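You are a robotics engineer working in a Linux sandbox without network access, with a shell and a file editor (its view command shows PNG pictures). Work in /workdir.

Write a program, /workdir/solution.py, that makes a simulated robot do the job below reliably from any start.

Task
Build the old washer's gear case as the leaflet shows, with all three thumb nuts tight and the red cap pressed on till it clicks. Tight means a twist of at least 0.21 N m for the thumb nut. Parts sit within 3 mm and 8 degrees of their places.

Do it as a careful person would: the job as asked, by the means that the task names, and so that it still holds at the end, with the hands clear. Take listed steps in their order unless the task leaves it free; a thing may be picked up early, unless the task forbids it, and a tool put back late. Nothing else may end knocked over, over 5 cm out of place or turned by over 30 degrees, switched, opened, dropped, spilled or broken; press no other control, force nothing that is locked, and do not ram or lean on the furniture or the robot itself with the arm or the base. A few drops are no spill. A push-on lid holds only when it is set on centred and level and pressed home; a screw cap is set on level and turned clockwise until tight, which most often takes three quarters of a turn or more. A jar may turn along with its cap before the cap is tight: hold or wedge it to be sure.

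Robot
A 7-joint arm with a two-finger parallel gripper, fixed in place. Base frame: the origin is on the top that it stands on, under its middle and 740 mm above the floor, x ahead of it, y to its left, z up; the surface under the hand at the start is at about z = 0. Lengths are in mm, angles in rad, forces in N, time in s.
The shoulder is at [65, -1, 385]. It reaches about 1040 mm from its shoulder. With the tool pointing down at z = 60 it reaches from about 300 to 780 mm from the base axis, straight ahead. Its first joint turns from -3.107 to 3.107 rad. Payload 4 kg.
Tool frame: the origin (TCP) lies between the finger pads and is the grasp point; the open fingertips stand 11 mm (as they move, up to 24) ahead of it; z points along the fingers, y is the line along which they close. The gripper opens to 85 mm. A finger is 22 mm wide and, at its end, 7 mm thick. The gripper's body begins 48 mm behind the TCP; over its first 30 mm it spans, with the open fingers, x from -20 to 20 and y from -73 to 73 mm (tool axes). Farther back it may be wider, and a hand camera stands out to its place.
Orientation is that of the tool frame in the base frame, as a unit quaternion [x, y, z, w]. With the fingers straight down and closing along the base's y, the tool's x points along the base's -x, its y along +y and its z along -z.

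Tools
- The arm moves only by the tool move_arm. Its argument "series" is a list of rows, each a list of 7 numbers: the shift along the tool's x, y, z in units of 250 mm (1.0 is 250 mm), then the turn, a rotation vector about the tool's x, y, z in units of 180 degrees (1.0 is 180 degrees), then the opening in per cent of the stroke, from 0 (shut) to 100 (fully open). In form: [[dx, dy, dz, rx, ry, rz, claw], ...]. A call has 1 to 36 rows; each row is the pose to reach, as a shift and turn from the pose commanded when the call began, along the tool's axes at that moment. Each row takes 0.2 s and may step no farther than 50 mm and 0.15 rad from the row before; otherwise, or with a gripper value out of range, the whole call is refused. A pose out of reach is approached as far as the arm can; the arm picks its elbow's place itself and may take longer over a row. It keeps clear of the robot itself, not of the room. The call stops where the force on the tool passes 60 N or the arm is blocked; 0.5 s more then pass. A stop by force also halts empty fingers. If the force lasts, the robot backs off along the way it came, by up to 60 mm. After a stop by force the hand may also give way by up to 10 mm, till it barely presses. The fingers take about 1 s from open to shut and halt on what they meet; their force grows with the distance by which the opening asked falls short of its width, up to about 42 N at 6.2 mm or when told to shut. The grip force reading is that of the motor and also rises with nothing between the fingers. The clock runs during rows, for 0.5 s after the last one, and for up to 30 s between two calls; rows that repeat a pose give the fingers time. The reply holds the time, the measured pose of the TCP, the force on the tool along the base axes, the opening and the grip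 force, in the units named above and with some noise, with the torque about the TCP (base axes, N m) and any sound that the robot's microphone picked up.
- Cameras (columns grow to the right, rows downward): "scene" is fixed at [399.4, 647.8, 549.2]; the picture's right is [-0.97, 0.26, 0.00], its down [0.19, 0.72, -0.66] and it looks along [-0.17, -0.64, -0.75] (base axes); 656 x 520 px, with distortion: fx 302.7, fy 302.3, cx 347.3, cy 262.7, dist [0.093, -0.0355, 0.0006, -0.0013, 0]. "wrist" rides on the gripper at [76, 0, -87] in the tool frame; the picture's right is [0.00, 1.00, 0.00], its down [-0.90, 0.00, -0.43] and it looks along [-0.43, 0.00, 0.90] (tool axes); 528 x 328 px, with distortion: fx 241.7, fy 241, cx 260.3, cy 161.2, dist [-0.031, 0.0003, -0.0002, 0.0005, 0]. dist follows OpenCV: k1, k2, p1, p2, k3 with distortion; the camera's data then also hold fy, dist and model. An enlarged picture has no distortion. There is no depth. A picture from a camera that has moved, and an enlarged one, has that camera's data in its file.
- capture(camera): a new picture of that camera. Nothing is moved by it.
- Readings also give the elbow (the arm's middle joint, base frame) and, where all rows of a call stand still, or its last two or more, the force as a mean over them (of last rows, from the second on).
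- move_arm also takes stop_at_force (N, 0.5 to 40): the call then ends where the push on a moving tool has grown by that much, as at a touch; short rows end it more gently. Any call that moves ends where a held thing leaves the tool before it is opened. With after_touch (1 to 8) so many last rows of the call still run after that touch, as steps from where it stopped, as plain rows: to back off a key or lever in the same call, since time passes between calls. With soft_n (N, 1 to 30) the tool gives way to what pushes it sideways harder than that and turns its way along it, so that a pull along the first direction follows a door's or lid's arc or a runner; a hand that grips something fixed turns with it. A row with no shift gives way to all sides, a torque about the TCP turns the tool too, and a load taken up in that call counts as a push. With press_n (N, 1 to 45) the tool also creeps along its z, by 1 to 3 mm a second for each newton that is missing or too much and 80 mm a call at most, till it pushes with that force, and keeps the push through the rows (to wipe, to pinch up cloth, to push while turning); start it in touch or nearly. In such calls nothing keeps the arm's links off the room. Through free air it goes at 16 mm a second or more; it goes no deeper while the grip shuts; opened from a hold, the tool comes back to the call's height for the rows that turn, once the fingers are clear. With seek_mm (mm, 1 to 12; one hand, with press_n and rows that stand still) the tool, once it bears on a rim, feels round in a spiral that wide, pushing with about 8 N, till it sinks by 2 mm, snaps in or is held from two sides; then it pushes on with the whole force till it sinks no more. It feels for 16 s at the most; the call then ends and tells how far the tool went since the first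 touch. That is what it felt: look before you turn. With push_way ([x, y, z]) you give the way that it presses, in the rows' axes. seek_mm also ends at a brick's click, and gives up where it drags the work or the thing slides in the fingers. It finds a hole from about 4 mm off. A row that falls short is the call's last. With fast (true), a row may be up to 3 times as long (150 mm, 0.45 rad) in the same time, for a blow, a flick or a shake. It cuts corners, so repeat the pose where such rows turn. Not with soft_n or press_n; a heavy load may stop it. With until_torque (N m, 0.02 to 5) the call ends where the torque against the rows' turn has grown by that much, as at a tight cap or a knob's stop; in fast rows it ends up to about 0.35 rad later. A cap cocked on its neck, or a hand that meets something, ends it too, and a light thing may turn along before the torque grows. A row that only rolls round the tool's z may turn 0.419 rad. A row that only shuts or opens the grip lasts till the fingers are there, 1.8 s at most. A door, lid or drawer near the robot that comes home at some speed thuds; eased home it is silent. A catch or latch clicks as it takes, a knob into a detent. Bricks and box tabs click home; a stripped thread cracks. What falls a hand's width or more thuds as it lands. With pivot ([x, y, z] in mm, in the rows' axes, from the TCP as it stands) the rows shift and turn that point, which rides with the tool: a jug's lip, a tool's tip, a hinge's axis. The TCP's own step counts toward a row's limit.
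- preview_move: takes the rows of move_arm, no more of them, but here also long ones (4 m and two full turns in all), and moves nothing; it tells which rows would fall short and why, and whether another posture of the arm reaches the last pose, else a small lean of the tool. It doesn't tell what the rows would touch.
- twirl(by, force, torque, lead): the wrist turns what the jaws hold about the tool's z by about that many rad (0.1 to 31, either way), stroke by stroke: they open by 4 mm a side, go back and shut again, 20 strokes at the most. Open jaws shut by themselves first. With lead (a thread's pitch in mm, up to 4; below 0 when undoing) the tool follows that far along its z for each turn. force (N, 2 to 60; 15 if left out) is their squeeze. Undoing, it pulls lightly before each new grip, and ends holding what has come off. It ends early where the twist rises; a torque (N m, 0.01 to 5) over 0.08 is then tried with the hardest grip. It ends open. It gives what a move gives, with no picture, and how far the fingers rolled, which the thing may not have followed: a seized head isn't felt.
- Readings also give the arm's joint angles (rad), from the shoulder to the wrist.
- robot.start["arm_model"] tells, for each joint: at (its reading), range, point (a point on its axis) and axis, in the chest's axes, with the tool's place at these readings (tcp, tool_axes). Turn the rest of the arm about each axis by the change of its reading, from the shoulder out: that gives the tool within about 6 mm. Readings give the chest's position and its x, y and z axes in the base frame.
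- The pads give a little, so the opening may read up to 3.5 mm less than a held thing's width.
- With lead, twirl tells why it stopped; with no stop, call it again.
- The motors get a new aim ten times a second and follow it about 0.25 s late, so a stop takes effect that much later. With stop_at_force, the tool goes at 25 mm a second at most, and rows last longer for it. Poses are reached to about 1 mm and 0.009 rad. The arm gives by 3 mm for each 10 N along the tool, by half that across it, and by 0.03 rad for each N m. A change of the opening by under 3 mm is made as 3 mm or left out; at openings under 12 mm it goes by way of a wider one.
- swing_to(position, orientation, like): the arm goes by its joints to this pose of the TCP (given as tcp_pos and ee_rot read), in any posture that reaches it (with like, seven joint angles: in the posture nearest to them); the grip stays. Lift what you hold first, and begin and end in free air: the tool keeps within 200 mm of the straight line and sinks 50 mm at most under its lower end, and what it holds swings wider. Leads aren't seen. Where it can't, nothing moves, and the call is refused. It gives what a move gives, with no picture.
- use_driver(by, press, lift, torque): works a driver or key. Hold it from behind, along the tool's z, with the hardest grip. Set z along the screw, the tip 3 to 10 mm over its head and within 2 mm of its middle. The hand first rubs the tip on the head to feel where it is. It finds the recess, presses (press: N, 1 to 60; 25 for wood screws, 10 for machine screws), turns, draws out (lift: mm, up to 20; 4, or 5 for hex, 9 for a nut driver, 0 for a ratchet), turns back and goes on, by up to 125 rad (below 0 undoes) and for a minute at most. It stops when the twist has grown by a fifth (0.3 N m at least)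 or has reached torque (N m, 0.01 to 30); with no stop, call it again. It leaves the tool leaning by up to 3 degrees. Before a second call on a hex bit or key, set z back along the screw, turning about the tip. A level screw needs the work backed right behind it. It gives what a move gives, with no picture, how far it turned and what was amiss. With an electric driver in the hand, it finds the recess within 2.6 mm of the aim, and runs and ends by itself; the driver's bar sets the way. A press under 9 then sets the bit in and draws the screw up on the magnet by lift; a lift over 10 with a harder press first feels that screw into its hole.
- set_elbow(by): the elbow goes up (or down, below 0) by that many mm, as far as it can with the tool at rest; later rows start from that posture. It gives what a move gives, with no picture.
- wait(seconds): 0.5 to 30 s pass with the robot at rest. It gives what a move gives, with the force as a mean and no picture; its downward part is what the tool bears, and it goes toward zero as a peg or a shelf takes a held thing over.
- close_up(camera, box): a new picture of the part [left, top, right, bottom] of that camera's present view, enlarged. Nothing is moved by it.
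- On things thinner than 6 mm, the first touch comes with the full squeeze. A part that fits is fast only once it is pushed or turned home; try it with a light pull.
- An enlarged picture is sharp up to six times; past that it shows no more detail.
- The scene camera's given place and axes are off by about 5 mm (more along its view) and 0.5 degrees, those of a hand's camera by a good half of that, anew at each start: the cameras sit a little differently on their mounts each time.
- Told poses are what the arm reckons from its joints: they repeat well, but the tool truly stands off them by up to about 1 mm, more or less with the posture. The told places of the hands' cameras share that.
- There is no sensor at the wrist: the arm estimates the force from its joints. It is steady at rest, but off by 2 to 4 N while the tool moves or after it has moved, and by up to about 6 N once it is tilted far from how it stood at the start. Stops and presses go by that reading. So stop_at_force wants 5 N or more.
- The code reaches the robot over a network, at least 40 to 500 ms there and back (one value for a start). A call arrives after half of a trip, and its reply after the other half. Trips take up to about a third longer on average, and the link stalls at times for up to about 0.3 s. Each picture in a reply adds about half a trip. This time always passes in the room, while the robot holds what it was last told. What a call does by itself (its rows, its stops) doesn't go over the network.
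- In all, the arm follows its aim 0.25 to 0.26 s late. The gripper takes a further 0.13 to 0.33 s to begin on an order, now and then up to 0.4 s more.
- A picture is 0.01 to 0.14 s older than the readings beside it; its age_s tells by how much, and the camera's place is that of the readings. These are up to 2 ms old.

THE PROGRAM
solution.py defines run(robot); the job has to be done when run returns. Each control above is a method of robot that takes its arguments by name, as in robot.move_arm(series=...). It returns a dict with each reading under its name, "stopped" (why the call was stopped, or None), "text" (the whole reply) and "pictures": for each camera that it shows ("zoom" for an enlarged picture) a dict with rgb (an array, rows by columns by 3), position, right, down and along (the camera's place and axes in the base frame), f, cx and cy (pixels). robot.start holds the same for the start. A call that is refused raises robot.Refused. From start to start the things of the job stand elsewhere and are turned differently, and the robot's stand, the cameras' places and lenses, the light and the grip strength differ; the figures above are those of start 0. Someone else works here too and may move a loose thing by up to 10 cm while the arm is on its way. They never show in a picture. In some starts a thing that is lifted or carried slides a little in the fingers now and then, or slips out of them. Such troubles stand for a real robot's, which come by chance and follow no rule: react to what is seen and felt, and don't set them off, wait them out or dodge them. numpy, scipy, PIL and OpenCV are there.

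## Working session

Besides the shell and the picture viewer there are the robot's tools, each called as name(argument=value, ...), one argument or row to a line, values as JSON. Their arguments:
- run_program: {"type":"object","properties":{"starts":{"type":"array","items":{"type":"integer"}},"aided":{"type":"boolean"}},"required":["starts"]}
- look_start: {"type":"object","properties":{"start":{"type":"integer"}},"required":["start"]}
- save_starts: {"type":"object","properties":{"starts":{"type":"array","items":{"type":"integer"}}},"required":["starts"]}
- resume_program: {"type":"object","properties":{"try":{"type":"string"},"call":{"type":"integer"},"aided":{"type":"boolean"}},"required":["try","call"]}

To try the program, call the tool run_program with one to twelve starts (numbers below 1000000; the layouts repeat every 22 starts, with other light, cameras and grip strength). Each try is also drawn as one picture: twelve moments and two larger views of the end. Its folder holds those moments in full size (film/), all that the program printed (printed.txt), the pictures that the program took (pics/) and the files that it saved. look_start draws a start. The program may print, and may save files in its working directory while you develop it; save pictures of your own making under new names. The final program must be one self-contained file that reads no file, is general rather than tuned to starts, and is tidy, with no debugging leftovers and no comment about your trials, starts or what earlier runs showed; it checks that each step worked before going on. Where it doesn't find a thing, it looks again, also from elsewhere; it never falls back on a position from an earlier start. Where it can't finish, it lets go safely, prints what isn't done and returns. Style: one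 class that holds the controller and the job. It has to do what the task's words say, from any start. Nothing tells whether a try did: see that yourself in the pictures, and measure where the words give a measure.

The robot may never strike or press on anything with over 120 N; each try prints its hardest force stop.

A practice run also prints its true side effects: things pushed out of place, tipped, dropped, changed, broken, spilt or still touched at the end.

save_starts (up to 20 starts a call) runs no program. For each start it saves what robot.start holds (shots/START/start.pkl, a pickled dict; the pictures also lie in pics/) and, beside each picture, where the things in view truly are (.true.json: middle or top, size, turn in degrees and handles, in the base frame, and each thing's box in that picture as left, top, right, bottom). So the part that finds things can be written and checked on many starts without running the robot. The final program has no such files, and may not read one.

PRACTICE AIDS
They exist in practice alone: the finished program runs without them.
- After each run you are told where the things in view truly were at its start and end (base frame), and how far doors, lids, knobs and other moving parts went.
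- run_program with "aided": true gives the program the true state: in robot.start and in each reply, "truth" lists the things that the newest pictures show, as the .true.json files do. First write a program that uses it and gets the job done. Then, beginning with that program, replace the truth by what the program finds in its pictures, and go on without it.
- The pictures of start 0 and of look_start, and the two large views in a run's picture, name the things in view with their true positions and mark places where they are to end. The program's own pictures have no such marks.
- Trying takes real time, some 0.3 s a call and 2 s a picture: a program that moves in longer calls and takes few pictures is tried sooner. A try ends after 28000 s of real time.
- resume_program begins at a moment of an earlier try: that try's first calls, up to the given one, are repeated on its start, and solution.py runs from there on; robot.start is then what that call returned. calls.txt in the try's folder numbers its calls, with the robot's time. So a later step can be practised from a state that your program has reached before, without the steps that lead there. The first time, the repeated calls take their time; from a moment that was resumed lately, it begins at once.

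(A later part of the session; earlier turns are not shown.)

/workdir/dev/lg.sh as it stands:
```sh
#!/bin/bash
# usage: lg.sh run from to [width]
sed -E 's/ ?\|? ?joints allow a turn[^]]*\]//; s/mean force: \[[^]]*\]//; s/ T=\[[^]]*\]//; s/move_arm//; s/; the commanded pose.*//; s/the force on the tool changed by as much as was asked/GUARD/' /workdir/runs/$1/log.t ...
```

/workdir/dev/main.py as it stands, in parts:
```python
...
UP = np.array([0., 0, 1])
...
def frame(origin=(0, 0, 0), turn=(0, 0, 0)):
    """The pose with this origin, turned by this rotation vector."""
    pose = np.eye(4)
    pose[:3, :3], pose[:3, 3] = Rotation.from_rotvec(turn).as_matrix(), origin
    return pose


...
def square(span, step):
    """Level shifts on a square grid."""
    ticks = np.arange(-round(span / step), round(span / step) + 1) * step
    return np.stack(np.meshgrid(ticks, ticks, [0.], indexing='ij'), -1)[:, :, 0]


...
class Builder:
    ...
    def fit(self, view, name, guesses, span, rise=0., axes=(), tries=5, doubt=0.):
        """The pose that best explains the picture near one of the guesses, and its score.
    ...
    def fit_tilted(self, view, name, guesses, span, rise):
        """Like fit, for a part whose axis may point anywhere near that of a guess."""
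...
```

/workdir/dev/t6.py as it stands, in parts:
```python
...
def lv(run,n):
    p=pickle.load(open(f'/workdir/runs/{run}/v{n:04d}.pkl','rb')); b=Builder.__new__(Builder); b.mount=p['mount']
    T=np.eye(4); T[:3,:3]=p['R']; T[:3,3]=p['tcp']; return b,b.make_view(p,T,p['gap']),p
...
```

```bash
cd /workdir && dev/lg.sh 015_start1 235 300 200 | grep -v "^ *\[" | grep -v fit_tilted | cut -c1-200
```

```text
   fit height_on planet [381.5, 344.94, 32.16] axis [0.004, 0.004] head -0.0 score 0.51 tint [0.74, 0.04] d=[-0.4, -0.2, 0.5]
  -> height_on 0.47876656934104744
== install 10 sun at call 235 t=339 real=496
#236 t=341 r=1 [6] travel<locate  p=[486.3, 340.0, 128.9] F=[0.7, 0.4, -1.4] gap=30.0 gf=0.1 j7=0.75 
   fit locate sun [485.35, 340.18, 8.26] axis [0.0, 0.0] head 0.0 score 0.45 tint [0.79, 0.0] d=[-0.3, 0.6, 0.6]
  -> locate Thing(name='sun', pose=array([[  1.  ,   0.  ,   0.  , 485.35],
#238 t=343 r=1 [3] travel<pick  p=[485.6, 339.7, 129.0] F=[1.0, 0.3, -1.1] gap=22.0 gf=0.1 j7=0.75 
#239 t=345 r=1 [8] pick<install {'stop_at_force': 10} p=[485.0, 340.0, 89.2] F=[0.1, 0.5, -0.2] gap=22.0 gf=0.0 j7=0.74 
#240 t=346 r=4 [1] grip<pick  p=[485.0, 340.1, 89.0] F=[0.7, 0.5, 0.0] gap=12.0 gf=31.7 j7=0.73 
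  -> pick None
#241 t=348 r=4 [8] travel<sight  p=[350.5, 330.8, 176.6] F=[0.9, -0.7, -3.9] gap=12.0 gf=31.9 j7=0.56 
   fit measure_held sun [350.37, 329.95, 95.12] axis [-0.0, 0.005] head 0.0 score 0.38 tint [1.0, 0.93] d=[-0.1, -0.3, -0.2]
   fit measure_held sun [350.43, 334.2, 97.01] axis [0.0, -0.024] head -0.0 score 0.38 tint [1.0, 0.97] d=[-0.2, 31.5, -5.2]
   fit sight post tip [350.1, 344.81, 36.68] axis [0.0, 0.0] head 0.0 score 0.91 tint [1.0, 1.0] d=[-0.3, -0.2, 0.0]
  -> sight None
#243 t=350 r=1 [2] start_on<put_on  p=[349.8, 345.7, 130.9] F=[1.0, 1.7, -3.5] gap=12.0 gf=31.6 j7=0.53 
#244 t=351 r=2 [1] start_on<put_on  p=[350.1, 345.6, 127.2] F=[0.5, 0.2, -0.4] gap=12.0 gf=32.0 j7=0.53 
#245 t=352 r=6 [3] start_on<put_on  p=[350.6, 345.3, 126.9] F=[-1.0, -2.0, 13.8] gap=12.0 gf=32.0 j7=0.53 
  -> start_on False
#246 t=354 r=3 [4] travel<sight  p=[349.7, 330.0, 175.9] F=[0.9, 1.3, -3.0] gap=12.0 gf=31.5 j7=0.56 
   fit measure_held sun [350.04, 329.33, 94.45] axis [-0.001, -0.003] head 0.4 score 0.37 tint [1.0, 0.93] d=[0.3, -0.2, 0.0]
   fit measure_held sun [350.1, 337.75, 98.33] axis [-0.001, -0.061] head 0.4 score 0.34 tint [0.88, 1.0] d=[0.0, 35.9, -3.1]
   fit sight post tip [350.28, 344.69, 36.68] axis [0.0, 0.0] head 0.0 score 0.86 tint [1.0, 1.0] d=[0.2, -0.1, 0.0]
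  -> sight None
#248 t=356 r=1 [2] start_on<put_on  p=[350.1, 345.9, 130.9] F=[0.7, 0.7, -1.6] gap=12.0 gf=31.8 j7=0.52 
#249 t=356 r=1 [1] start_on<put_on  p=[350.2, 346.0, 126.8] F=[1.5, -0.2, 2.6] gap=12.0 gf=31.9 j7=0.52 
#250 t=357 r=6 [3] start_on<put_on  p=[350.5, 345.8, 126.6] F=[0.2, -2.3, 14.5] gap=12.0 gf=31.7 j7=0.52 
  -> start_on False
#251 t=359 r=3 [4] travel<sight  p=[350.3, 330.7, 176.3] F=[0.6, 0.5, -2.1] gap=12.0 gf=31.5 j7=0.56 
   fit measure_held sun [350.04, 330.08, 95.23] axis [-0.0, 0.002] head 0.5 score 0.37 tint [1.0, 0.93] d=[-0.5, 0.2, 0.4]
   fit measure_held sun [349.96, 334.8, 97.76] axis [0.0, -0.027] head 0.5 score 0.37 tint [1.0, 1.0] d=[-1.0, 32.5, -4.2]
   fit sight post tip [350.01, 344.89, 36.68] axis [0.0, 0.0] head 0.0 score 0.85 tint [1.0, 1.0] d=[-0.3, 0.2, 0.0]
  -> sight None
#253 t=361 r=1 [2] start_on<put_on  p=[350.4, 346.7, 130.0] F=[0.4, 0.6, -1.7] gap=12.0 gf=32.2 j7=0.52 
#254 t=361 r=2 [1] start_on<put_on  p=[350.5, 346.6, 127.9] F=[0.4, -0.9, 3.5] gap=12.0 gf=32.1 j7=0.52 
#255 t=362 r=6 [3] start_on<put_on  p=[350.8, 346.9, 127.7] F=[-1.3, -5.1, 20.3] gap=12.0 gf=31.7 j7=0.51 
  -> start_on False
#256 t=364 r=3 [4] travel<sight  p=[349.9, 330.6, 175.0] F=[0.3, 0.0, -2.0] gap=12.0 gf=31.8 j7=0.55 
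   fit measure_held sun [350.25, 330.05, 94.17] axis [-0.001, -0.005] head -0.0 score 0.39 tint [1.0, 0.93] d=[0.5, -0.0, 0.2]
   fit measure_held sun [350.44, 340.27, 98.68] axis [-0.001, -0.077] head -0.0 score 0.33 tint [0.92, 1.0] d=[0.5, 37.6, -2.2]
   fit sight post tip [350.27, 344.59, 36.68] axis [0.0, 0.0] head 0.0 score 0.88 tint [1.0, 1.0] d=[0.3, -0.3, 0.0]
  -> sight None
#258 t=366 r=1 [2] start_on<put_on  p=[350.2, 344.7, 129.6] F=[1.8, 1.7, -1.9] gap=12.0 gf=32.3 j7=0.52 
#259 t=366 r=1 [1] start_on<put_on  p=[349.8, 344.2, 125.2] F=[1.3, 1.9, -0.7] gap=12.0 gf=32.0 j7=0.53 
#260 t=368 r=3 [3] start_on<put_on  p=[350.0, 344.0, 118.8] F=[1.6, 1.9, -1.0] gap=12.0 gf=31.6 j7=0.52 
  -> start_on True
#261 t=369 r=5 [3] slide_down<put_on {'stop_at_force': 12} p=[350.1, 344.3, 112.5] F=[-0.3, 1.2, 4.1] gap=12.0 gf=31.6 j7=0.52 
  -> slide_down True
#262 t=370 r=4 [1] let_go<put_on  p=[350.1, 344.3, 112.6] F=[0.0, 1.2, 2.6] gap=12.0 gf=31.7 j7=0.52 
#263 t=371 r=4 [1] grip<let_go  p=[350.1, 344.1, 111.0] F=[0.7, 2.4, -0.8] gap=17.9 gf=0.0 j7=0.52 
#264 t=372 r=0 [1] let_go<put_on  p=[350.4, 344.5, 152.8] F=[2.1, 1.2, -1.3] gap=17.9 gf=0.1 j7=0.53 
  -> put_on None
#265 t=373 r=1 [3] travel<height_on  p=[350.0, 344.1, 163.7] F=[0.6, 0.8, -1.6] gap=17.9 gf=0.1 j7=0.54 
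   fit height_on sun [350.5, 343.3, 28.51] axis [-0.002, -0.003] head -0.0 score 0.40 tint [1.0, 1.0] d=[0.2, -1.3, -3.2]
  -> height_on -3.1757587254525994
== install 11 bearing at call 266 t=373 real=568
#267 t=376 r=1 [10] travel<locate  p=[529.2, 470.2, 81.6] F=[1.4, 0.5, -0.4] gap=32.0 gf=0.0 j7=0.69 
   fit locate bearing [528.34, 471.75, 14.59] axis [0.0, 0.0] head 0.0 score 0.86 tint [0.84, 0.0] d=[-0.8, 0.9, 6.9]
  -> locate Thing(name='bearing', pose=array([[  1.  ,   0.  ,   0.  , 528.34],
#269 t=377 r=1 [3] travel<pick  p=[528.5, 472.3, 80.8] F=[1.4, 0.6, -0.6] gap=36.0 gf=0.1 j7=0.69 
#270 t=380 r=1 [9] pick<install {'stop_at_force': 10} p=[528.1, 471.5, 40.1] F=[1.4, -0.7, -0.8] gap=36.0 gf=0.0 j7=0.70 
#271 t=381 r=3 [1] grip<pick  p=[528.2, 471.2, 40.1] F=[1.4, -1.4, -0.7] gap=26.0 gf=31.6 j7=0.70 
  -> pick None
#272 t=384 r=4 [10] travel<sight  p=[362.1, 332.3, 156.8] F=[0.6, 0.4, -0.8] gap=26.0 gf=31.9 j7=1.19 
   fit measure_held bearing [360.39, 333.76, 131.37] axis [0.012, -0.014] head 44.6 score 0.78 tint [0.14, 0.14] d=[-1.2, 1.0, 0.1]
   fit sight sun tip [349.81, 344.88, 110.68] axis [0.0, 0.0] head 0.0 score 0.73 tint [1.0, 1.0] d=[-0.5, 0.3, 0.0]
  -> sight None
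#274 t=385 r=1 [1] start_on<put_on  p=[351.0, 344.1, 148.4] F=[1.8, 1.0, -0.5] gap=26.0 gf=31.8 j7=1.13 
#275 t=386 r=1 [1] start_on<put_on  p=[351.9, 343.7, 144.6] F=[0.7, 1.5, -0.4] gap=26.0 gf=31.6 j7=1.13 
#276 t=387 r=3 [3] start_on<put_on  p=[351.1, 344.1, 139.7] F=[-0.6, 1.1, 2.7] gap=26.0 gf=31.6 j7=1.12 
  -> start_on True
#277 t=388 r=5 [3] put_on<install  p=[351.7, 345.3, 137.6] F=[-1.0, -0.2, 11.6] gap=26.0 gf=32.1 j7=1.12 
#278 t=389 r=4 [1] let_go<put_on  p=[351.3, 344.5, 137.6] F=[0.2, 2.2, 0.5] gap=26.0 gf=31.9 j7=1.13 
#279 t=390 r=3 [1] grip<let_go  p=[350.3, 343.9, 136.7] F=[0.7, 1.5, -2.1] gap=32.0 gf=0.2 j7=1.12 
#280 t=391 r=0 [1] let_go<put_on  p=[350.6, 343.5, 158.2] F=[-0.3, -0.1, -1.2] gap=32.0 gf=0.1 j7=1.14 
  -> put_on None
#281 t=392 r=1 [3] travel<height_on  p=[349.3, 345.3, 162.5] F=[0.5, 0.3, -1.0] gap=32.0 gf=0.1 j7=1.15 
   fit height_on bearing [350.72, 345.23, 112.29] axis [-0.025, 0.01] head 0.0 score 0.77 tint [0.83, 0.31] d=[0.9, 0.3, 64.6]
  -> height_on 64.60787289178614
#283 t=394 r=1 [7] press<install  p=[350.0, 344.9, 162.4] F=[-0.1, 1.1, -0.7] gap=14.8 gf=0.0 j7=0.54 
#284 t=395 r=0 [1] grip<press  p=[350.2, 345.3, 162.8] F=[-0.5, 0.9, -0.7] gap=14.8 gf=0.1 j7=0.54 
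#285 t=396 r=0 [1] press<install  p=[349.4, 345.0, 149.6] F=[0.5, 0.3, 0.5] gap=14.8 gf=0.1 j7=0.53 
#286 t=400 r=22 [19] press<install  p=[350.3, 345.4, 88.8] F=[-3.2, -5.0, 25.5] gap=15.6 gf=2.3 j7=0.51 
#287 t=401 r=6 [2] press<install  p=[350.2, 345.5, 84.3] F=[-3.0, -3.8, 25.5] gap=15.6 gf=2.0 j7=0.50 
#288 t=403 r=9 [2] press<install  p=[349.8, 345.5, 82.1] F=[-4.6, -5.4, 33.9] gap=12.7 gf=8.6 j7=0.50 
#289 t=404 r=7 [1] press<install  p=[350.9, 345.7, 81.9] F=[-5.7, -7.5, 38.6] gap=13.7 gf=7.7 j7=0.51 
#290 t=405 r=5 [3] press<install  p=[350.3, 344.2, 152.1] F=[1.6, 1.1, 0.0] gap=14.8 gf=0.1 j7=0.55 stopped in row 3: the held thing left the tool
  !! press: Setback stopped in row 3: the held thing left the tool
#291 t=406 r=3 [1] withdraw<regroup  p=[350.2, 344.4, 152.9] F=[1.2, 1.4, 0.3] gap=14.8 gf=0.0 j7=0.56 
#292 t=407 r=1 [3] travel<height_on  p=[349.7, 345.2, 162.9] F=[1.0, 0.4, -0.5] gap=14.8 gf=0.0 j7=0.56 
   fit height_on bearing [348.16, 345.33, 76.82] axis [0.013, 0.021] head -0.0 score 0.12 tint [0.25, 0.58] d=[-1.6, 0.5, 29.1]
#294 t=410 r=1 [10] travel<height_on  p=[350.2, 344.5, 163.1] F=[0.6, 1.7, -1.1] gap=14.8 gf=0.1 j7=1.31 
   fit height_on bearing [346.93, 344.22, 75.4] axis [0.034, -0.069] head 0.1 score 0.29 tint [0.73, 0.69] d=[-2.9, -0.7, 27.7]
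  -> height_on None
#296 t=414 r=2 [12] travel<overview  p=[349.9, 366.1, 292.3] F=[0.2, 1.8, -0.3] gap=85.2 gf=0.0 j7=0.53 
  -> take_stock cap 490,264,8 0.74; cover 160,315,8 0.53; nut 635,471,8 0.79; nut 684,472,8 0.78; nut 585,472,8 0.77; pulley 28,344,8 0.82; ring 615,298,8 0.66; seal 24,266,8 0.84
#298 t=427 r=6 [9] travel<locate  p=[206.0, 308.1, 81.3] F=[2.0, 1.9, 0.5] gap=31.6 gf=0.1 j7=0.10 
   fit locate bearing [205.75, 327.52, 15.6] axis [0.934, 0.049] head -168.5 score 0.41 tint [0.04, 0.11] d=[4.2, 19.0, 24.6]
  -> locate None
  !! pick: Setback it is no longer where it was
#300 t=430 r=1 [7] travel<height_on  p=[349.4, 344.6, 162.6] F=[1.5, 1.4, -0.8] gap=31.6 gf=0.0 j7=0.46 
```

```bash
cd /workdir && dev/lg.sh 015_start2 165 200 260 | grep -v "^ *\[" | grep -v fit_tilted | cut -c1-260
```

```text
   fit height_on planet [350.98, 376.47, 32.26] axis [0.003, 0.023] head -0.0 score 0.45 tint [0.73, 0.08] d=[0.5, -0.5, 0.3]
  -> height_on 0.2781619908515296
== install 8 planet at call 165 t=281 real=333
#166 t=285 r=2 [12] travel<locate  p=[90.5, 464.6, 82.1] F=[-0.9, -0.4, 2.0] gap=39.9 gf=0.1 j7=0.01 
   fit locate planet [91.49, 465.5, 8.89] axis [0.0, 0.0] head 0.0 score 0.54 tint [0.7, 0.0] d=[0.4, 0.8, 0.9]
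  -> locate Thing(name='planet', pose=array([[  1.  ,   0.  ,   0.  ,  91.53],
#168 t=287 r=1 [3] travel<pick  p=[91.9, 465.2, 80.9] F=[0.2, 0.3, 0.7] gap=32.0 gf=0.1 j7=0.01 
#169 t=289 r=1 [7] pick<install {'stop_at_force': 10} p=[91.8, 465.0, 49.5] F=[-0.5, 0.5, 1.4] gap=32.0 gf=0.0 j7=0.01 
#170 t=290 r=2 [1] grip<pick  p=[91.8, 465.2, 49.8] F=[-0.4, 0.6, 1.7] gap=22.1 gf=30.2 j7=0.01 
  -> pick None
#171 t=293 r=4 [12] travel<sight  p=[319.2, 333.2, 136.8] F=[-0.2, -0.1, 2.4] gap=22.1 gf=30.5 j7=0.53 
   fit measure_held planet [318.75, 333.33, 94.77] axis [-0.001, 0.004] head 0.0 score 0.65 tint [0.46, 0.17] d=[-0.5, 0.4, -0.2]
   fit sight bush tip [318.99, 345.49, 51.98] axis [0.0, 0.0] head 0.0 score 0.66 tint [0.01, 0.69] d=[-0.0, 0.1, 0.0]
  -> sight None
#173 t=295 r=1 [1] start_on<put_on  p=[319.0, 344.9, 107.4] F=[0.4, 0.5, -0.2] gap=22.1 gf=30.2 j7=0.51 
#174 t=296 r=1 [1] start_on<put_on  p=[319.4, 344.6, 101.8] F=[-0.1, 0.5, -0.8] gap=22.1 gf=31.1 j7=0.51 
#175 t=297 r=2 [3] start_on<put_on  p=[319.7, 345.5, 95.8] F=[0.0, 0.1, 1.6] gap=22.1 gf=30.8 j7=0.51 
  -> start_on True
#176 t=299 r=6 [6] slide_down<put_on {'stop_at_force': 12} p=[319.7, 345.7, 95.3] F=[-1.0, -0.1, 1.7] gap=22.1 gf=31.0 j7=0.51 stopped in row 3: GUARD
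#177 t=300 r=5 [6] slide_down<put_on {'stop_at_force': 12} p=[319.9, 345.9, 95.2] F=[0.4, 0.9, 0.7] gap=22.1 gf=31.4 j7=0.51 stopped in row 3: GUARD
  -> slide_down False
#178 t=301 r=4 [1] let_go<put_on  p=[319.9, 345.9, 95.2] F=[0.4, 0.9, 0.4] gap=22.1 gf=30.9 j7=0.51 
#179 t=302 r=6 [1] grip<let_go  p=[319.9, 345.9, 95.2] F=[0.4, 1.0, 0.4] gap=28.1 gf=0.0 j7=0.51 
#180 t=303 r=1 [1] let_go<put_on  p=[320.1, 345.2, 118.1] F=[-0.2, 0.3, -0.9] gap=28.1 gf=0.0 j7=0.51 
  -> put_on None
#181 t=304 r=1 [3] travel<height_on  p=[319.1, 345.8, 120.1] F=[0.1, 1.5, 0.2] gap=28.1 gf=0.1 j7=0.51 
   fit height_on planet [319.9, 348.78, 59.58] axis [-0.004, 0.01] head 0.0 score 0.16 tint [0.66, 0.36] d=[0.9, 3.3, 27.6]
#183 t=308 r=2 [10] travel<height_on  p=[318.5, 345.4, 119.9] F=[-0.1, 1.9, -0.1] gap=28.1 gf=0.1 j7=-0.19 
   fit height_on planet [321.97, 347.77, 51.47] axis [0.018, -0.001] head 0.0 score 0.34 tint [0.7, 0.46] d=[3.0, 2.3, 19.5]
  -> height_on None
#185 t=312 r=2 [13] travel<overview  p=[319.2, 366.0, 292.3] F=[0.7, 0.3, 1.3] gap=85.1 gf=0.0 j7=0.59 
  -> take_stock bearing 530,471,8 0.73; cap 491,265,8 0.71; cover 161,315,8 0.49; nut 636,471,8 0.76; nut 686,472,8 0.65; nut 586,471,8 0.65; planet 29,465,8 0.48; pulley 28,345,8 0.81; ring 616,297,8 0.66; seal 24,266,8 0.78; sun 486,340,8 0.58
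#187 t=330 r=8 [8] travel<locate  p=[286.9, 281.8, 116.9] F=[-1.5, 0.5, 0.1] gap=39.9 gf=0.1 j7=0.65 
   fit locate planet [280.38, 278.39, -63.46] axis [0.835, 0.508] head -79.2 score 0.30 tint [0.94, 0.33] d=[3.5, 3.4, -15.9]
  -> locate None
  !! pick: Setback it is no longer where it was
#189 t=334 r=2 [6] travel<overview  p=[288.2, 301.0, 293.5] F=[0.3, 0.5, 0.5] gap=85.1 gf=0.0 j7=0.62 
  -> take_stock bearing 530,471,8 0.73; cap 491,265,8 0.71; cover 161,315,8 0.49; nut 636,471,8 0.76; nut 686,472,8 0.65; nut 586,471,8 0.65; planet 29,465,8 0.48; pulley 28,345,8 0.81; ring 616,297,8 0.66; seal 24,266,8 0.78; sun 486,340,8 0.58
#191 t=355 r=10 [7] travel<locate  p=[290.5, 384.1, 116.9] F=[0.0, 0.2, 1.0] gap=39.9 gf=0.1 j7=0.49 
   fit locate planet [291.46, 385.22, -24.91] axis [0.846, -0.532] head 55.3 score 0.18 tint [0.33, 0.07] d=[12.2, -5.1, -15.2]
  -> locate None
  !! pick: Setback it is no longer where it was
#193 t=359 r=2 [6] travel<overview  p=[290.2, 402.6, 292.7] F=[-1.2, -0.2, 0.4] gap=84.8 gf=0.0 j7=0.50 
  -> take_stock bearing 530,471,8 0.73; cap 491,265,8 0.71; cover 161,315,8 0.49; nut 636,471,8 0.76; nut 686,472,8 0.65; nut 586,471,8 0.65; pulley 28,345,8 0.81; ring 616,297,8 0.66; seal 24,266,8 0.78; sun 486,340,8 0.58
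#195 t=377 r=8 [8] travel<locate  p=[324.4, 275.0, 115.9] F=[-1.0, 0.5, 0.6] gap=39.9 gf=0.0 j7=0.72 
   fit locate planet [322.83, 297.58, -44.66] axis [-0.837, -0.516] head -44.2 score 0.26 tint [0.01, 0.07] d=[-11.8, 15.7, 9.3]
  -> locate None
  !! pick: Setback it is no longer where it was
#197 t=381 r=2 [6] travel<overview  p=[322.8, 295.0, 293.3] F=[0.2, 0.0, 0.9] gap=84.8 gf=0.0 j7=0.71 
  -> take_stock bearing 530,471,8 0.73; cap 491,265,8 0.72; cover 161,315,8 0.50; nut 636,471,8 0.76; nut 686,472,8 0.65; nut 586,471,8 0.65; pulley 28,345,8 0.81; ring 616,297,8 0.66; seal 24,266,8 0.78; sun 486,340,8 0.58
#199 t=400 r=9 [7] travel<locate  p=[321.2, 347.5, 128.0] F=[0.1, 0.3, -0.4] gap=39.3 gf=0.1 j7=0.62 
   fit locate planet [320.85, 343.26, 91.6] axis [0.049, -0.109] head 0.3 score 0.32 tint [0.72, 0.42] d=[-0.2, -5.4, 6.7]
  -> locate None
  !! pick: Setback it is no longer where it was
```

```bash
cd /workdir && cat dev/mont.py dev/t6.py; cd runs/015_start2 && python ../../dev/mont.py /tmp/m.png 2 700 o0182_0.jpg o0184_0.jpg o0200_0.jpg o0172_0.jpg
```

```text
import sys,cv2,numpy as np
# usage: mont.py out cols width files...
out,cols,w=sys.argv[1],int(sys.argv[2]),int(sys.argv[3]); ims=[]
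for f in sys.argv[4:]:
    im=cv2.imread(f); im=cv2.resize(im,(w,int(im.shape[0]*w/im.shape[1])),interpolation=cv2.INTER_AREA if w<im.shape[1] else cv2.INTER_CUBIC)
    cv2.putText(im,f.split('/')[-1][:-4],(4,16),0,.5,(0,0,255),1); ims.append(im)
h=max(i.shape[0] for i in ims); ims=[np.pad(i,((0,h-i.shape[0]),(0,0),(0,0))) for i in ims]
while len(ims)%cols: ims.append(ims[0]*0)
cv2.imwrite(out,np.vstack([np.hstack(ims[k:k+cols]) for k in range(0,len(ims),cols)]))
import sys,re,time,pickle,glob; sys.path.insert(0,'/workdir/dev')
from main import *
from t1 import overlay
def lv(run,n):
    p=pickle.load(open(f'/workdir/runs/{run}/v{n:04d}.pkl','rb')); b=Builder.__new__(Builder); b.mount=p['mount']
    T=np.eye(4); T[:3,:3]=p['R']; T[:3,3]=p['tcp']; return b,b.make_view(p,T,p['gap']),p
if __name__=='__main__':
  np.set_printoptions(precision=2,suppress=True)
  for run in sys.argv[3:]:
    for l in open(f'/workdir/runs/{run}/log.txt'):
        if l.startswith('#'): n=int(l.split()[0][1:])
        m=re.match(r'   fit (\w+) ([a-z ]+) \[(.*?)\].*score ([0-9.-]*).*d=\[(.*)\]',l)
        if not m or m.group(1)!=sys.argv[1] or m.group(2) not in sys.argv[2].split(','): continue
        name=m.group(2); pos=np.array(eval(m.group(3))); d=np.array(eval(m.group(5)))
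        b,v,p=lv(run,n); t0=time.time()
        if m.group(1)=='pick': g=frame(pos-d); pose,sc=b.fit(v,name,[g],11,rise=10)
        else:
            g=v.tool@p['held'][1]; pose,sc=b.fit(v,name,[g],6,rise=6,axes=[.1*v.tool[:3,1]]+[.1*v.tool[:3,0]]*(name=='ring'),doubt=.02)
        print(run[4:],n,name,'old',m.group(4),d,'new %.2f'%sc,(pose-g)[:3,3],pose[:2,2],'%.1fs'%(time.time()-t0))
```

View /tmp/m.png

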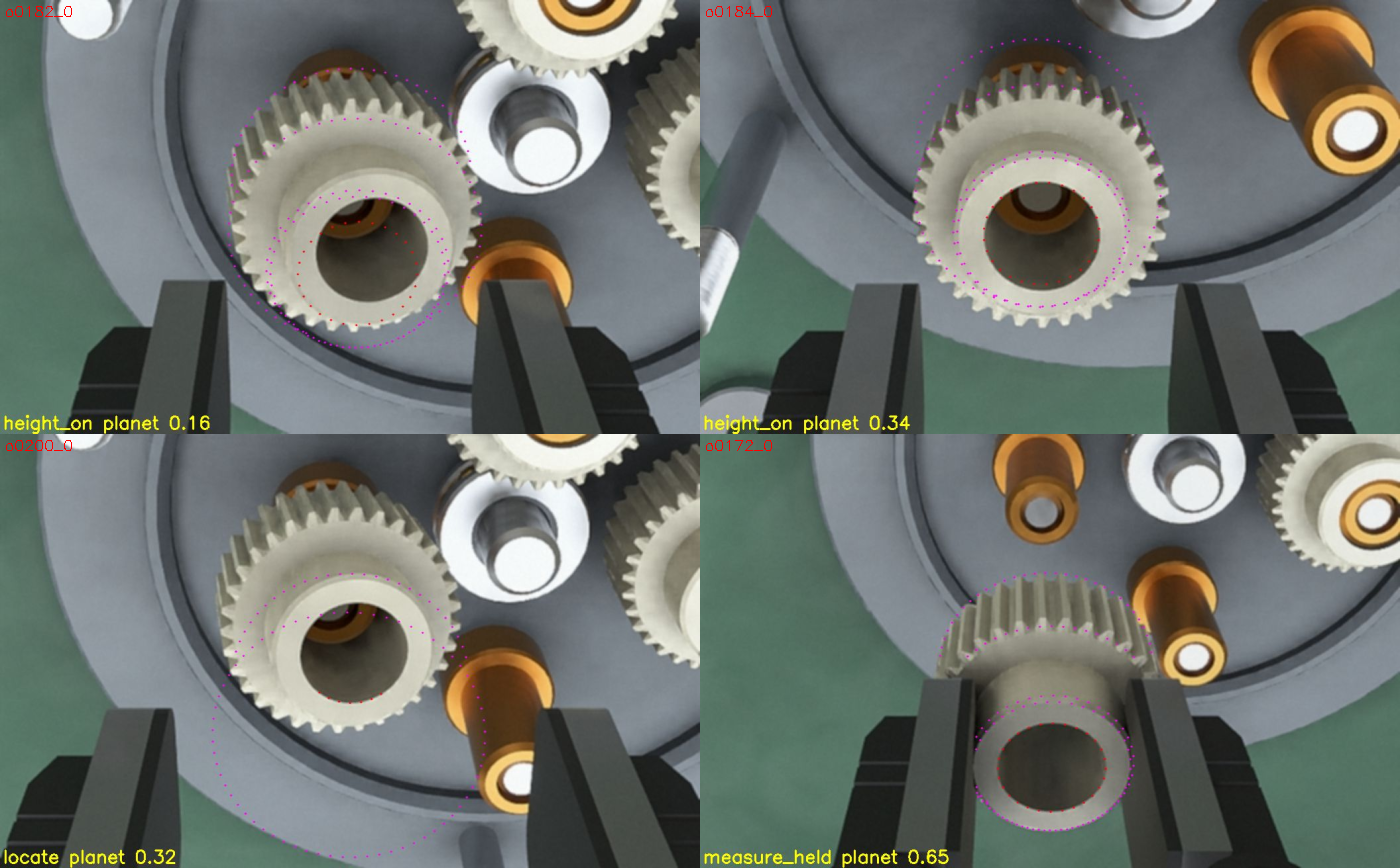

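```bash
cd /workdir/dev && cat > t10.py <<'E'
from t6 import *
np.set_printoptions(precision=2,suppress=True)
for n in (182,184,200):
    b,v,p=lv('015_start2',n)
    seat=frame((319,345.5,32))
    t0=time.time()
    guesses=[frame(UP*z)@seat@frame(turn=t) for z in np.arange(0,29,3) for t in square(.08,.08).reshape(-1,3)]
    pose,sc=b.fit(v,'planet',guesses,2,2,np.eye(3)[:2]*.1)
    print(n,pose[:3,3],pose[:2,2],sc,time.time()-t0)
    t0=time.time()
    pose,sc=b.fit_tilted(v,'planet',[frame(UP*z)@seat for z in np.arange(0,29,3)],5,3)
    print(n,pose[:3,3],pose[:2,2],sc,time.time()-t0)
E
python t10.py
```

```text
182 [319.32 344.87  51.38] [0.1 0.1] 0.4646771813694488 0.7487900257110596
182 [317.59 344.8   52.47] [0.17 0.12] 0.4735469525349226 0.4060666561126709
184 [319.65 345.04  51.36] [0.09 0.09] 0.4445629479362648 0.744293212890625
184 [322.74 347.41  54.9 ] [0.03 0.05] 0.45270510743243725 0.4298241138458252
200 [319.86 344.67  51.14] [0.08 0.1 ] 0.45643918808613104 0.7476115226745605
200 [320.09 342.65  49.65] [0.08 0.14] 0.4803215100134659 0.3731675148010254
```

```bash
cd /workdir && dev/lg.sh 015_start3 151 178 200 | grep -v "^ *\[" | grep -v fit_tilted | cut -c1-200; for s in 0 1 2 3 4; do grep -E "slide_down (True|False)|start_on (True|False)|== install" runs/015_start$s/log.txt | awk '/== install/{printf " |%s:", substr($4,1,3)} /start_on/{printf "%s", ($3=="True")?"s":"X"} /slide_down/{printf "%s", ($3=="True")?"d":"J"} END{print ""}'; done
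```

```text
   fit height_on planet [319.43, 345.09, 32.01] axis [-0.012, 0.004] head 0.0 score 0.53 tint [0.73, 0.36] d=[0.5, 0.6, 0.4]
  -> height_on 0.42780741730296157
== install 8 planet at call 151 t=231 real=319
#152 t=235 r=2 [11] travel<locate  p=[91.0, 464.9, 81.3] F=[-0.3, 0.8, 0.7] gap=39.2 gf=0.1 j7=0.17 
   fit locate planet [91.42, 465.24, 8.33] axis [0.0, 0.0] head 0.0 score 0.52 tint [0.7, 0.0] d=[-0.1, 0.9, 0.7]
  -> locate Thing(name='planet', pose=array([[  1.  ,   0.  ,   0.  ,  91.42],
#154 t=236 r=1 [3] travel<pick  p=[92.1, 464.7, 81.6] F=[-0.3, 0.5, 0.3] gap=32.5 gf=0.1 j7=0.20 
#155 t=239 r=1 [7] pick<install {'stop_at_force': 10} p=[91.5, 465.2, 49.3] F=[0.3, 0.6, 2.5] gap=32.5 gf=0.1 j7=0.21 
#156 t=240 r=3 [1] grip<pick  p=[91.5, 465.1, 49.1] F=[0.2, 0.6, 2.6] gap=22.1 gf=40.2 j7=0.21 
  -> pick None
#157 t=244 r=4 [14] travel<sight  p=[350.9, 304.3, 147.5] F=[0.5, 1.8, 1.7] gap=22.1 gf=39.9 j7=0.79 
   fit measure_held planet [350.82, 304.12, 106.05] axis [0.0, 0.009] head -0.0 score 0.69 tint [0.64, 0.2] d=[-0.1, 0.1, 0.1]
   fit sight bush tip [351.06, 313.41, 51.58] axis [0.0, 0.0] head 0.0 score 0.88 tint [0.0, 0.65] d=[0.5, 0.3, 0.0]
  -> sight None
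#159 t=245 r=1 [1] start_on<put_on  p=[351.8, 313.5, 106.2] F=[-1.1, 1.0, 2.7] gap=22.1 gf=39.5 j7=0.78 
#160 t=246 r=1 [1] start_on<put_on  p=[350.0, 313.5, 100.4] F=[-1.5, -1.3, 3.0] gap=22.1 gf=39.4 j7=0.78 
#161 t=247 r=3 [3] start_on<put_on  p=[351.3, 313.6, 97.1] F=[-1.6, -1.8, 6.5] gap=22.1 gf=39.6 j7=0.78 
  -> start_on True
#162 t=249 r=6 [6] slide_down<put_on {'stop_at_force': 12} p=[351.6, 313.6, 96.6] F=[-0.9, -1.2, 1.8] gap=22.1 gf=39.2 j7=0.78 stopped in row 3: GUARD
#163 t=250 r=6 [7] slide_down<put_on {'stop_at_force': 12} p=[351.6, 313.6, 96.6] F=[-0.7, -0.7, 0.7] gap=22.1 gf=40.1 j7=0.78 stopped in row 3: GUARD
  -> slide_down False
#164 t=252 r=4 [4] travel<sight  p=[350.7, 303.6, 147.2] F=[-0.6, -1.2, 2.1] gap=22.1 gf=39.6 j7=0.78 
   fit measure_held planet [351.01, 303.53, 105.96] axis [-0.0, -0.002] head 0.2 score 0.68 tint [0.66, 0.17] d=[0.4, -0.4, 0.2]
   fit sight bush tip [351.06, 314.12, 51.58] axis [0.0, 0.0] head 0.0 score 0.18 tint [1.0, 0.85] d=[0.0, 0.7, 0.0]
  -> sight None
#166 t=253 r=3 [1] start_on<put_on  p=[349.7, 307.8, 129.0] F=[-0.5, 1.1, 0.5] gap=22.1 gf=39.5 j7=0.78 stops so far: 1, the hardest at 64 N | stopped in row 1: the force on the tool passed its limit 
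  !! start_on: Setback stopped in row 1: the force on the tool passed its limit at 64 N (the readings are from after the stop)
  !! put_on: Setback stopped in row 1: the force on the tool passed its limit at 64 N (the readings are from after the stop)
#167 t=254 r=1 [1] withdraw<regroup  p=[349.6, 308.0, 148.9] F=[-0.1, 1.7, 0.1] gap=22.1 gf=40.0 j7=0.77 stops so far: 1, the hardest at 64 N
#168 t=255 r=2 [3] travel<sight  p=[351.4, 304.9, 147.2] F=[0.9, 1.6, -1.7] gap=22.1 gf=40.2 j7=0.77 stops so far: 1, the hardest at 64 N
   fit measure_held planet [351.44, 304.74, 106.63] axis [-0.001, 0.005] head 0.2 score 0.70 tint [0.75, 0.17] d=[-0.3, 0.1, 0.7]
   fit sight bush tip [350.92, 314.16, 51.58] axis [0.0, 0.0] head 0.0 score 0.16 tint [0.96, 0.81] d=[-0.1, 0.8, 0.0]
  -> sight None
#170 t=257 r=3 [1] start_on<put_on  p=[350.7, 312.3, 104.4] F=[-1.1, -1.0, -0.3] gap=22.1 gf=39.3 j7=0.76 stops so far: 1, the hardest at 64 N
#171 t=258 r=5 [1] start_on<put_on  p=[351.1, 313.6, 100.7] F=[-2.9, -1.9, 0.1] gap=22.1 gf=39.4 j7=0.76 stops so far: 1, the hardest at 64 N
#172 t=259 r=7 [3] start_on<put_on  p=[351.3, 313.8, 94.2] F=[-2.2, -1.1, 0.6] gap=22.1 gf=40.0 j7=0.76 stops so far: 1, the hardest at 64 N
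  -> start_on True
#173 t=261 r=11 [6] slide_down<put_on {'stop_at_force': 12} p=[351.2, 314.3, 72.0] F=[-2.4, -1.8, 6.7] gap=22.1 gf=40.0 j7=0.76 stops so far: 1, the hardest at 64 N
  -> slide_down True
#174 t=262 r=6 [1] let_go<put_on  p=[351.2, 314.2, 72.0] F=[-1.9, -0.6, 5.2] gap=22.1 gf=39.4 j7=0.76 stops so far: 1, the hardest at 64 N
#175 t=263 r=7 [1] grip<let_go  p=[351.5, 314.3, 71.5] F=[-0.7, -0.1, 3.4] gap=27.7 gf=0.0 j7=0.76 stops so far: 1, the hardest at 64 N
#176 t=264 r=3 [2] let_go<put_on  p=[351.3, 314.5, 129.5] F=[-2.3, 0.1, -1.5] gap=27.7 gf=0.1 j7=0.75 stops so far: 1, the hardest at 64 N
  -> put_on None
#177 t=266 r=1 [3] travel<height_on  p=[351.6, 313.1, 128.0] F=[-1.6, 0.1, 1.6] gap=27.7 gf=0.0 j7=0.74 stops so far: 1, the hardest at 64 N
   fit height_on planet [350.88, 313.08, 30.94] axis [0.0, 0.022] head -0.0 score 0.50 tint [0.73, 0.08] d=[-0.2, -0.3, -0.6]
  -> height_on -0.63882723963102
== install 9 planet at call 178 t=266 real=405
 |bea:s |bus:sd |bus:sd |bus:sd |bus:sd |pla:sd |pla:sJ |pla:sJ |pla:sJ |sun:sd |bea:s |rin:sd |cov:sd |nut:sJ |nut:sJ |nut:sJ |sea:s |pul:sd |cap:s
 |bea:s |bus:sd |bus:sd |bus:sd |bus:sd |pla:sd |pla:sJ |pla:sd |pla:sJ |sun:XXXsd |bea:s
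 |bea:s |bus:sd |bus:sd |bus:sd |bus:sd |pla:sd |pla:sd |pla:sJ
 |bea:s |bus:sd |bus:sd |bus:sd |bus:sd |pla:sd |pla:sJ |pla:sJsd |pla:sd |sun:sd |bea:s |rin:sd |cov:sd |nut:sJ |nut:sJ |nut:sJ |sea:s |pul:sd |cap:s
 |bea:s |bus:sd |bus:sd |bus:sd |bus:sd |pla:sd |pla:sd |pla:sd |pla:sd |sun:Xsd |bea:s |rin:sd |cov:sd |nut:sJ |nut:sJ |nut:sJ |sea:s |pul:sd |cap:s
```

```bash
cd /workdir && for s in 0 1 3 4; do echo "--- $s"; awk '/== install 6 /{p=1} /== install 11 /{p=0} p' runs/015_start$s/log.txt | grep -E "== install|start_on<|slide_down<|press<|-> height_on" | sed -E 's/ t=[0-9]+ r=[0-9]+ move_arm\[[0-9]+\]//; s/<[a-z_]+//; s/\{[^}]*\}//; s/ T=.*//; s/ +/ /g' | awk '/== install/{printf "\n%s %s: ", $3,$4; next} /height_on/{printf " H=%.1f", $3; next} {sub(/^#[0-9]+ /,""); gsub(/start_on p=/,"s"); gsub(/slide_down p=/,"D"); gsub(/press p=/,"P"); gsub(/, /,","); gsub(/ F=/,"F"); if ($0 ~ /^P/) {sub(/\[[^,]*,[^,]*,/,""); sub(/\]F\[[^,]*,[^,]*,/,"/"); sub(/\]/,"")}; printf " %s", $0}'; echo; done | cut -c1-520
```

```text
--- 0

6 planet:  s[382.0,345.8,106.2]F[-0.2,-1.2,0.8] s[382.0,344.9,102.0]F[0.3,-0.1,0.4] s[381.9,345.4,95.2]F[-0.5,-1.4,1.3] D[381.9,345.2,94.3]F[-1.4,0.4,-0.7] D[382.2,345.2,73.4]F[-1.3,-0.7,4.9] H=-0.4
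7 planet:  s[350.7,376.5,106.5]F[0.3,0.4,1.7] s[350.9,376.1,101.2]F[0.0,0.7,0.8] s[350.3,377.1,97.0]F[-1.3,-1.5,4.6] D[350.3,377.0,77.4]F[0.2,-1.0,1.0] D[350.6,377.3,77.3]F[0.6,-0.7,0.6] H=-0.4
8 planet:  s[319.9,345.1,106.0]F[0.1,-0.8,1.7] s[319.4,345.1,102.3]F[-0.8,-0.3,1.1] s[319.2,344.9,94.8]F[-0.5,-0.6,0.7] D[319.2,345.0,94.8]F[-1.3,-1.4,2.3] H=19.6 P119.2/1.3 P104.9/1.4 P88.2/28.6 P88.1/39.9 P81.2/32.6 P81.4/43.6 P117.7/2.1 H=-0.5
9 planet:  s[351.1,313.2,106.3]F[-0.3,-1.6,0.7] s[349.8,313.5,101.2]F[-0.5,0.6,1.6] s[350.9,313.3,95.4]F[-1.0,-0.6,1.9] D[350.9,313.3,95.3]F[-0.5,-0.1,1.7] H=13.6 P128.3/-0.3 P98.1/1.0 P81.9/15.2 P81.6/23.4 P118.0/1.4 H=-0.6
10 sun:  s[350.8,345.8,131.6]F[-0.8,-1.5,0.2] s[350.5,344.6,127.2]F[0.2,-0.4,0.6] s[350.8,345.5,122.2]F[-1.1,-0.5,0.7] D[350.5,345.4,113.3]F[-0.7,-0.5,2.1] H=-2.6
--- 1

6 planet:  s[350.5,376.2,107.1]F[-0.5,0.9,-0.4] s[350.5,375.9,101.9]F[-0.5,1.3,-1.1] s[350.4,375.4,95.7]F[0.6,1.2,-0.3] D[350.4,375.5,73.4]F[-0.4,0.5,3.8] H=-0.2
7 planet:  s[318.8,345.7,106.3]F[2.3,0.2,0.0] s[318.5,344.6,101.6]F[1.8,0.1,0.7] s[318.7,345.1,95.1]F[0.4,1.9,-0.4] D[318.9,345.1,80.1]F[-0.3,0.5,-1.4] D[319.1,345.2,79.9]F[0.4,0.1,-1.7] H=3.3 P119.7/-0.6 P88.6/0.3 P82.1/14.0 P81.8/24.9 P117.9/-2.7 H=-0.1
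8 planet:  s[350.6,312.9,106.7]F[2.0,0.3,-1.5] s[350.6,313.5,101.9]F[0.3,0.3,-0.7] s[350.9,313.4,98.1]F[-1.9,1.2,3.7] D[351.1,313.4,97.1]F[0.7,0.6,-1.9] D[351.4,313.1,75.1]F[-2.2,-0.8,6.1] H=0.2
9 planet:  s[382.2,344.8,106.2]F[0.4,-0.7,-0.9] s[381.5,344.5,100.4]F[1.8,-0.2,-1.5] s[381.7,344.6,95.1]F[0.1,0.6,-0.9] D[381.9,345.2,81.7]F[-0.2,0.2,-0.3] D[381.9,345.3,81.7]F[0.0,0.0,-0.3] H=5.2 P128.4/-0.9 P90.3/-0.8 P82.0/10.6 P81.8/21.5 P128.4/-1.7 H=0.5
10 sun:  s[349.8,345.7,130.9]F[1.0,1.7,-3.5] s[350.1,345.6,127.2]F[0.5,0.2,-0.4] s[350.6,345.3,126.9]F[-1.0,-2.0,13.8] s[350.1,345.9,130.9]F[0.7,0.7,-1.6] s[350.2,346.0,126.8]F[1.5,-0.2,2.6] s[350.5,345.8,126.6]F[0.2,-2.3,14.5] s[350.4,346.7,130.0]F[0.4,0.6,-1.7] s[350.5,346.6,127.9]F[0.4,-0.9,3.5] s[350.8,346.9,127.7]F[-1.3,-5.1,20.3] s[350.2,344.7,129.6]F[1.8,1.7,-1.9] s[349.8,344.2,125.2]F[1.3,1.9,-0.7] s[350.0,344.0,118.8]F[1.6,1.9,-1.0] D[350.1,344.3,112.5]F[-0.3,1.2,4.1] H=-3.2
--- 3

6 planet:  s[350.7,377.6,106.1]F[-1.7,-0.2,2.0] s[350.8,376.1,101.8]F[-1.6,0.5,4.5] s[350.9,376.5,95.1]F[-1.2,1.1,1.4] D[351.0,376.7,73.7]F[-1.2,-1.7,7.6] H=0.1
7 planet:  s[318.8,344.4,106.3]F[-2.3,0.6,3.1] s[318.7,344.3,100.9]F[-1.0,0.0,1.6] s[318.9,344.3,95.2]F[-0.1,0.9,1.4] D[319.1,345.0,94.6]F[0.0,-0.4,0.7] D[319.3,345.2,94.5]F[-1.4,-0.6,1.9] H=14.9 P119.3/1.1 P100.2/2.7 P88.7/28.9 P88.5/39.8 P81.8/36.5 P81.8/44.9 P117.3/2.4 H=0.4
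8 planet:  s[351.8,313.5,106.2]F[-1.1,1.0,2.7] s[350.0,313.5,100.4]F[-1.5,-1.3,3.0] s[351.3,313.6,97.1]F[-1.6,-1.8,6.5] D[351.6,313.6,96.6]F[-0.9,-1.2,1.8] D[351.6,313.6,96.6]F[-0.7,-0.7,0.7] s[349.7,307.8,129.0]F[-0.5,1.1,0.5] s[350.7,312.3,104.4]F[-1.1,-1.0,-0.3] s[351.1,313.6,100.7]F[-2.9,-1.9,0.1] s[351.3,313.8,94.2]F[-2.2,-1.1,0.6] D[351.2,314.3,72.0]F[-2.4,-1.8,6.7] H=-0.6
9 planet:  s[383.1,345.2,107.1]F[-2.9,-0.5,0.9] s[382.9,345.3,101.1]F[-2.0,0.3,2.5] s[382.1,345.6,94.7]F[-1.9,-0.6,1.9] D[381.8,346.0,73.7]F[-1.2,-1.2,6.2] H=-2.5
10 sun:  s[350.4,345.7,131.2]F[-0.2,-0.7,-1.2] s[351.1,345.7,126.2]F[-1.6,2.2,0.2] s[350.9,345.4,119.6]F[-2.1,1.1,-0.5] D[351.0,345.7,112.9]F[-2.8,-0.2,2.4] H=-0.1
--- 4

6 planet:  s[350.0,376.6,107.6]F[-0.8,-0.7,0.1] s[348.1,376.4,101.7]F[0.4,-0.8,2.5] s[349.8,376.7,96.1]F[-1.8,-1.9,3.6] D[349.7,377.0,95.2]F[-0.8,-1.4,0.8] D[349.7,376.8,74.5]F[0.3,-0.2,5.7] H=-0.1
7 planet:  s[319.5,345.4,106.5]F[-0.4,-3.0,3.2] s[318.9,345.1,101.7]F[-1.4,-0.4,1.8] s[318.9,345.4,95.4]F[-0.8,-0.2,5.1] D[318.9,345.6,74.1]F[-1.7,-2.0,8.8] H=0.3
8 planet:  s[351.3,313.5,105.3]F[-2.0,-1.8,1.7] s[351.2,313.7,101.3]F[-1.1,-2.4,2.0] s[351.2,314.0,96.8]F[-2.3,-2.9,7.3] D[351.5,314.1,96.0]F[-1.0,-1.2,1.3] D[350.6,314.4,72.7]F[-3.3,-1.4,6.8] H=-0.3
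9 planet:  s[382.0,345.6,107.3]F[-1.0,-1.9,1.4] s[382.5,345.6,101.4]F[0.1,-2.2,1.8] s[381.8,344.5,95.0]F[-2.3,-1.0,2.4] D[381.5,344.5,79.5]F[-0.2,-1.7,2.5] D[381.8,345.1,73.5]F[-2.0,-1.0,4.4] H=-0.2
10 sun:  s[350.5,344.2,130.0]F[-1.3,1.1,-1.3] s[350.9,344.4,126.9]F[-1.6,-1.0,4.9] s[351.1,345.7,127.1]F[-4.5,-1.4,19.1] s[351.2,344.1,129.6]F[-1.8,0.6,0.5] s[351.5,344.4,125.8]F[-0.6,-1.2,1.3] s[351.3,344.0,119.3]F[-1.2,-2.5,0.1] D[351.0,344.3,112.7]F[-2.2,-2.1,5.1] H=-2.4
```

```bash
cd /workdir/runs/015_start1 && python ../../dev/mont.py /tmp/m.png 2 800 o0237_0.jpg o0242_0.jpg o0266_0.jpg o0282_0.jpg
```

```text
(no output)
```

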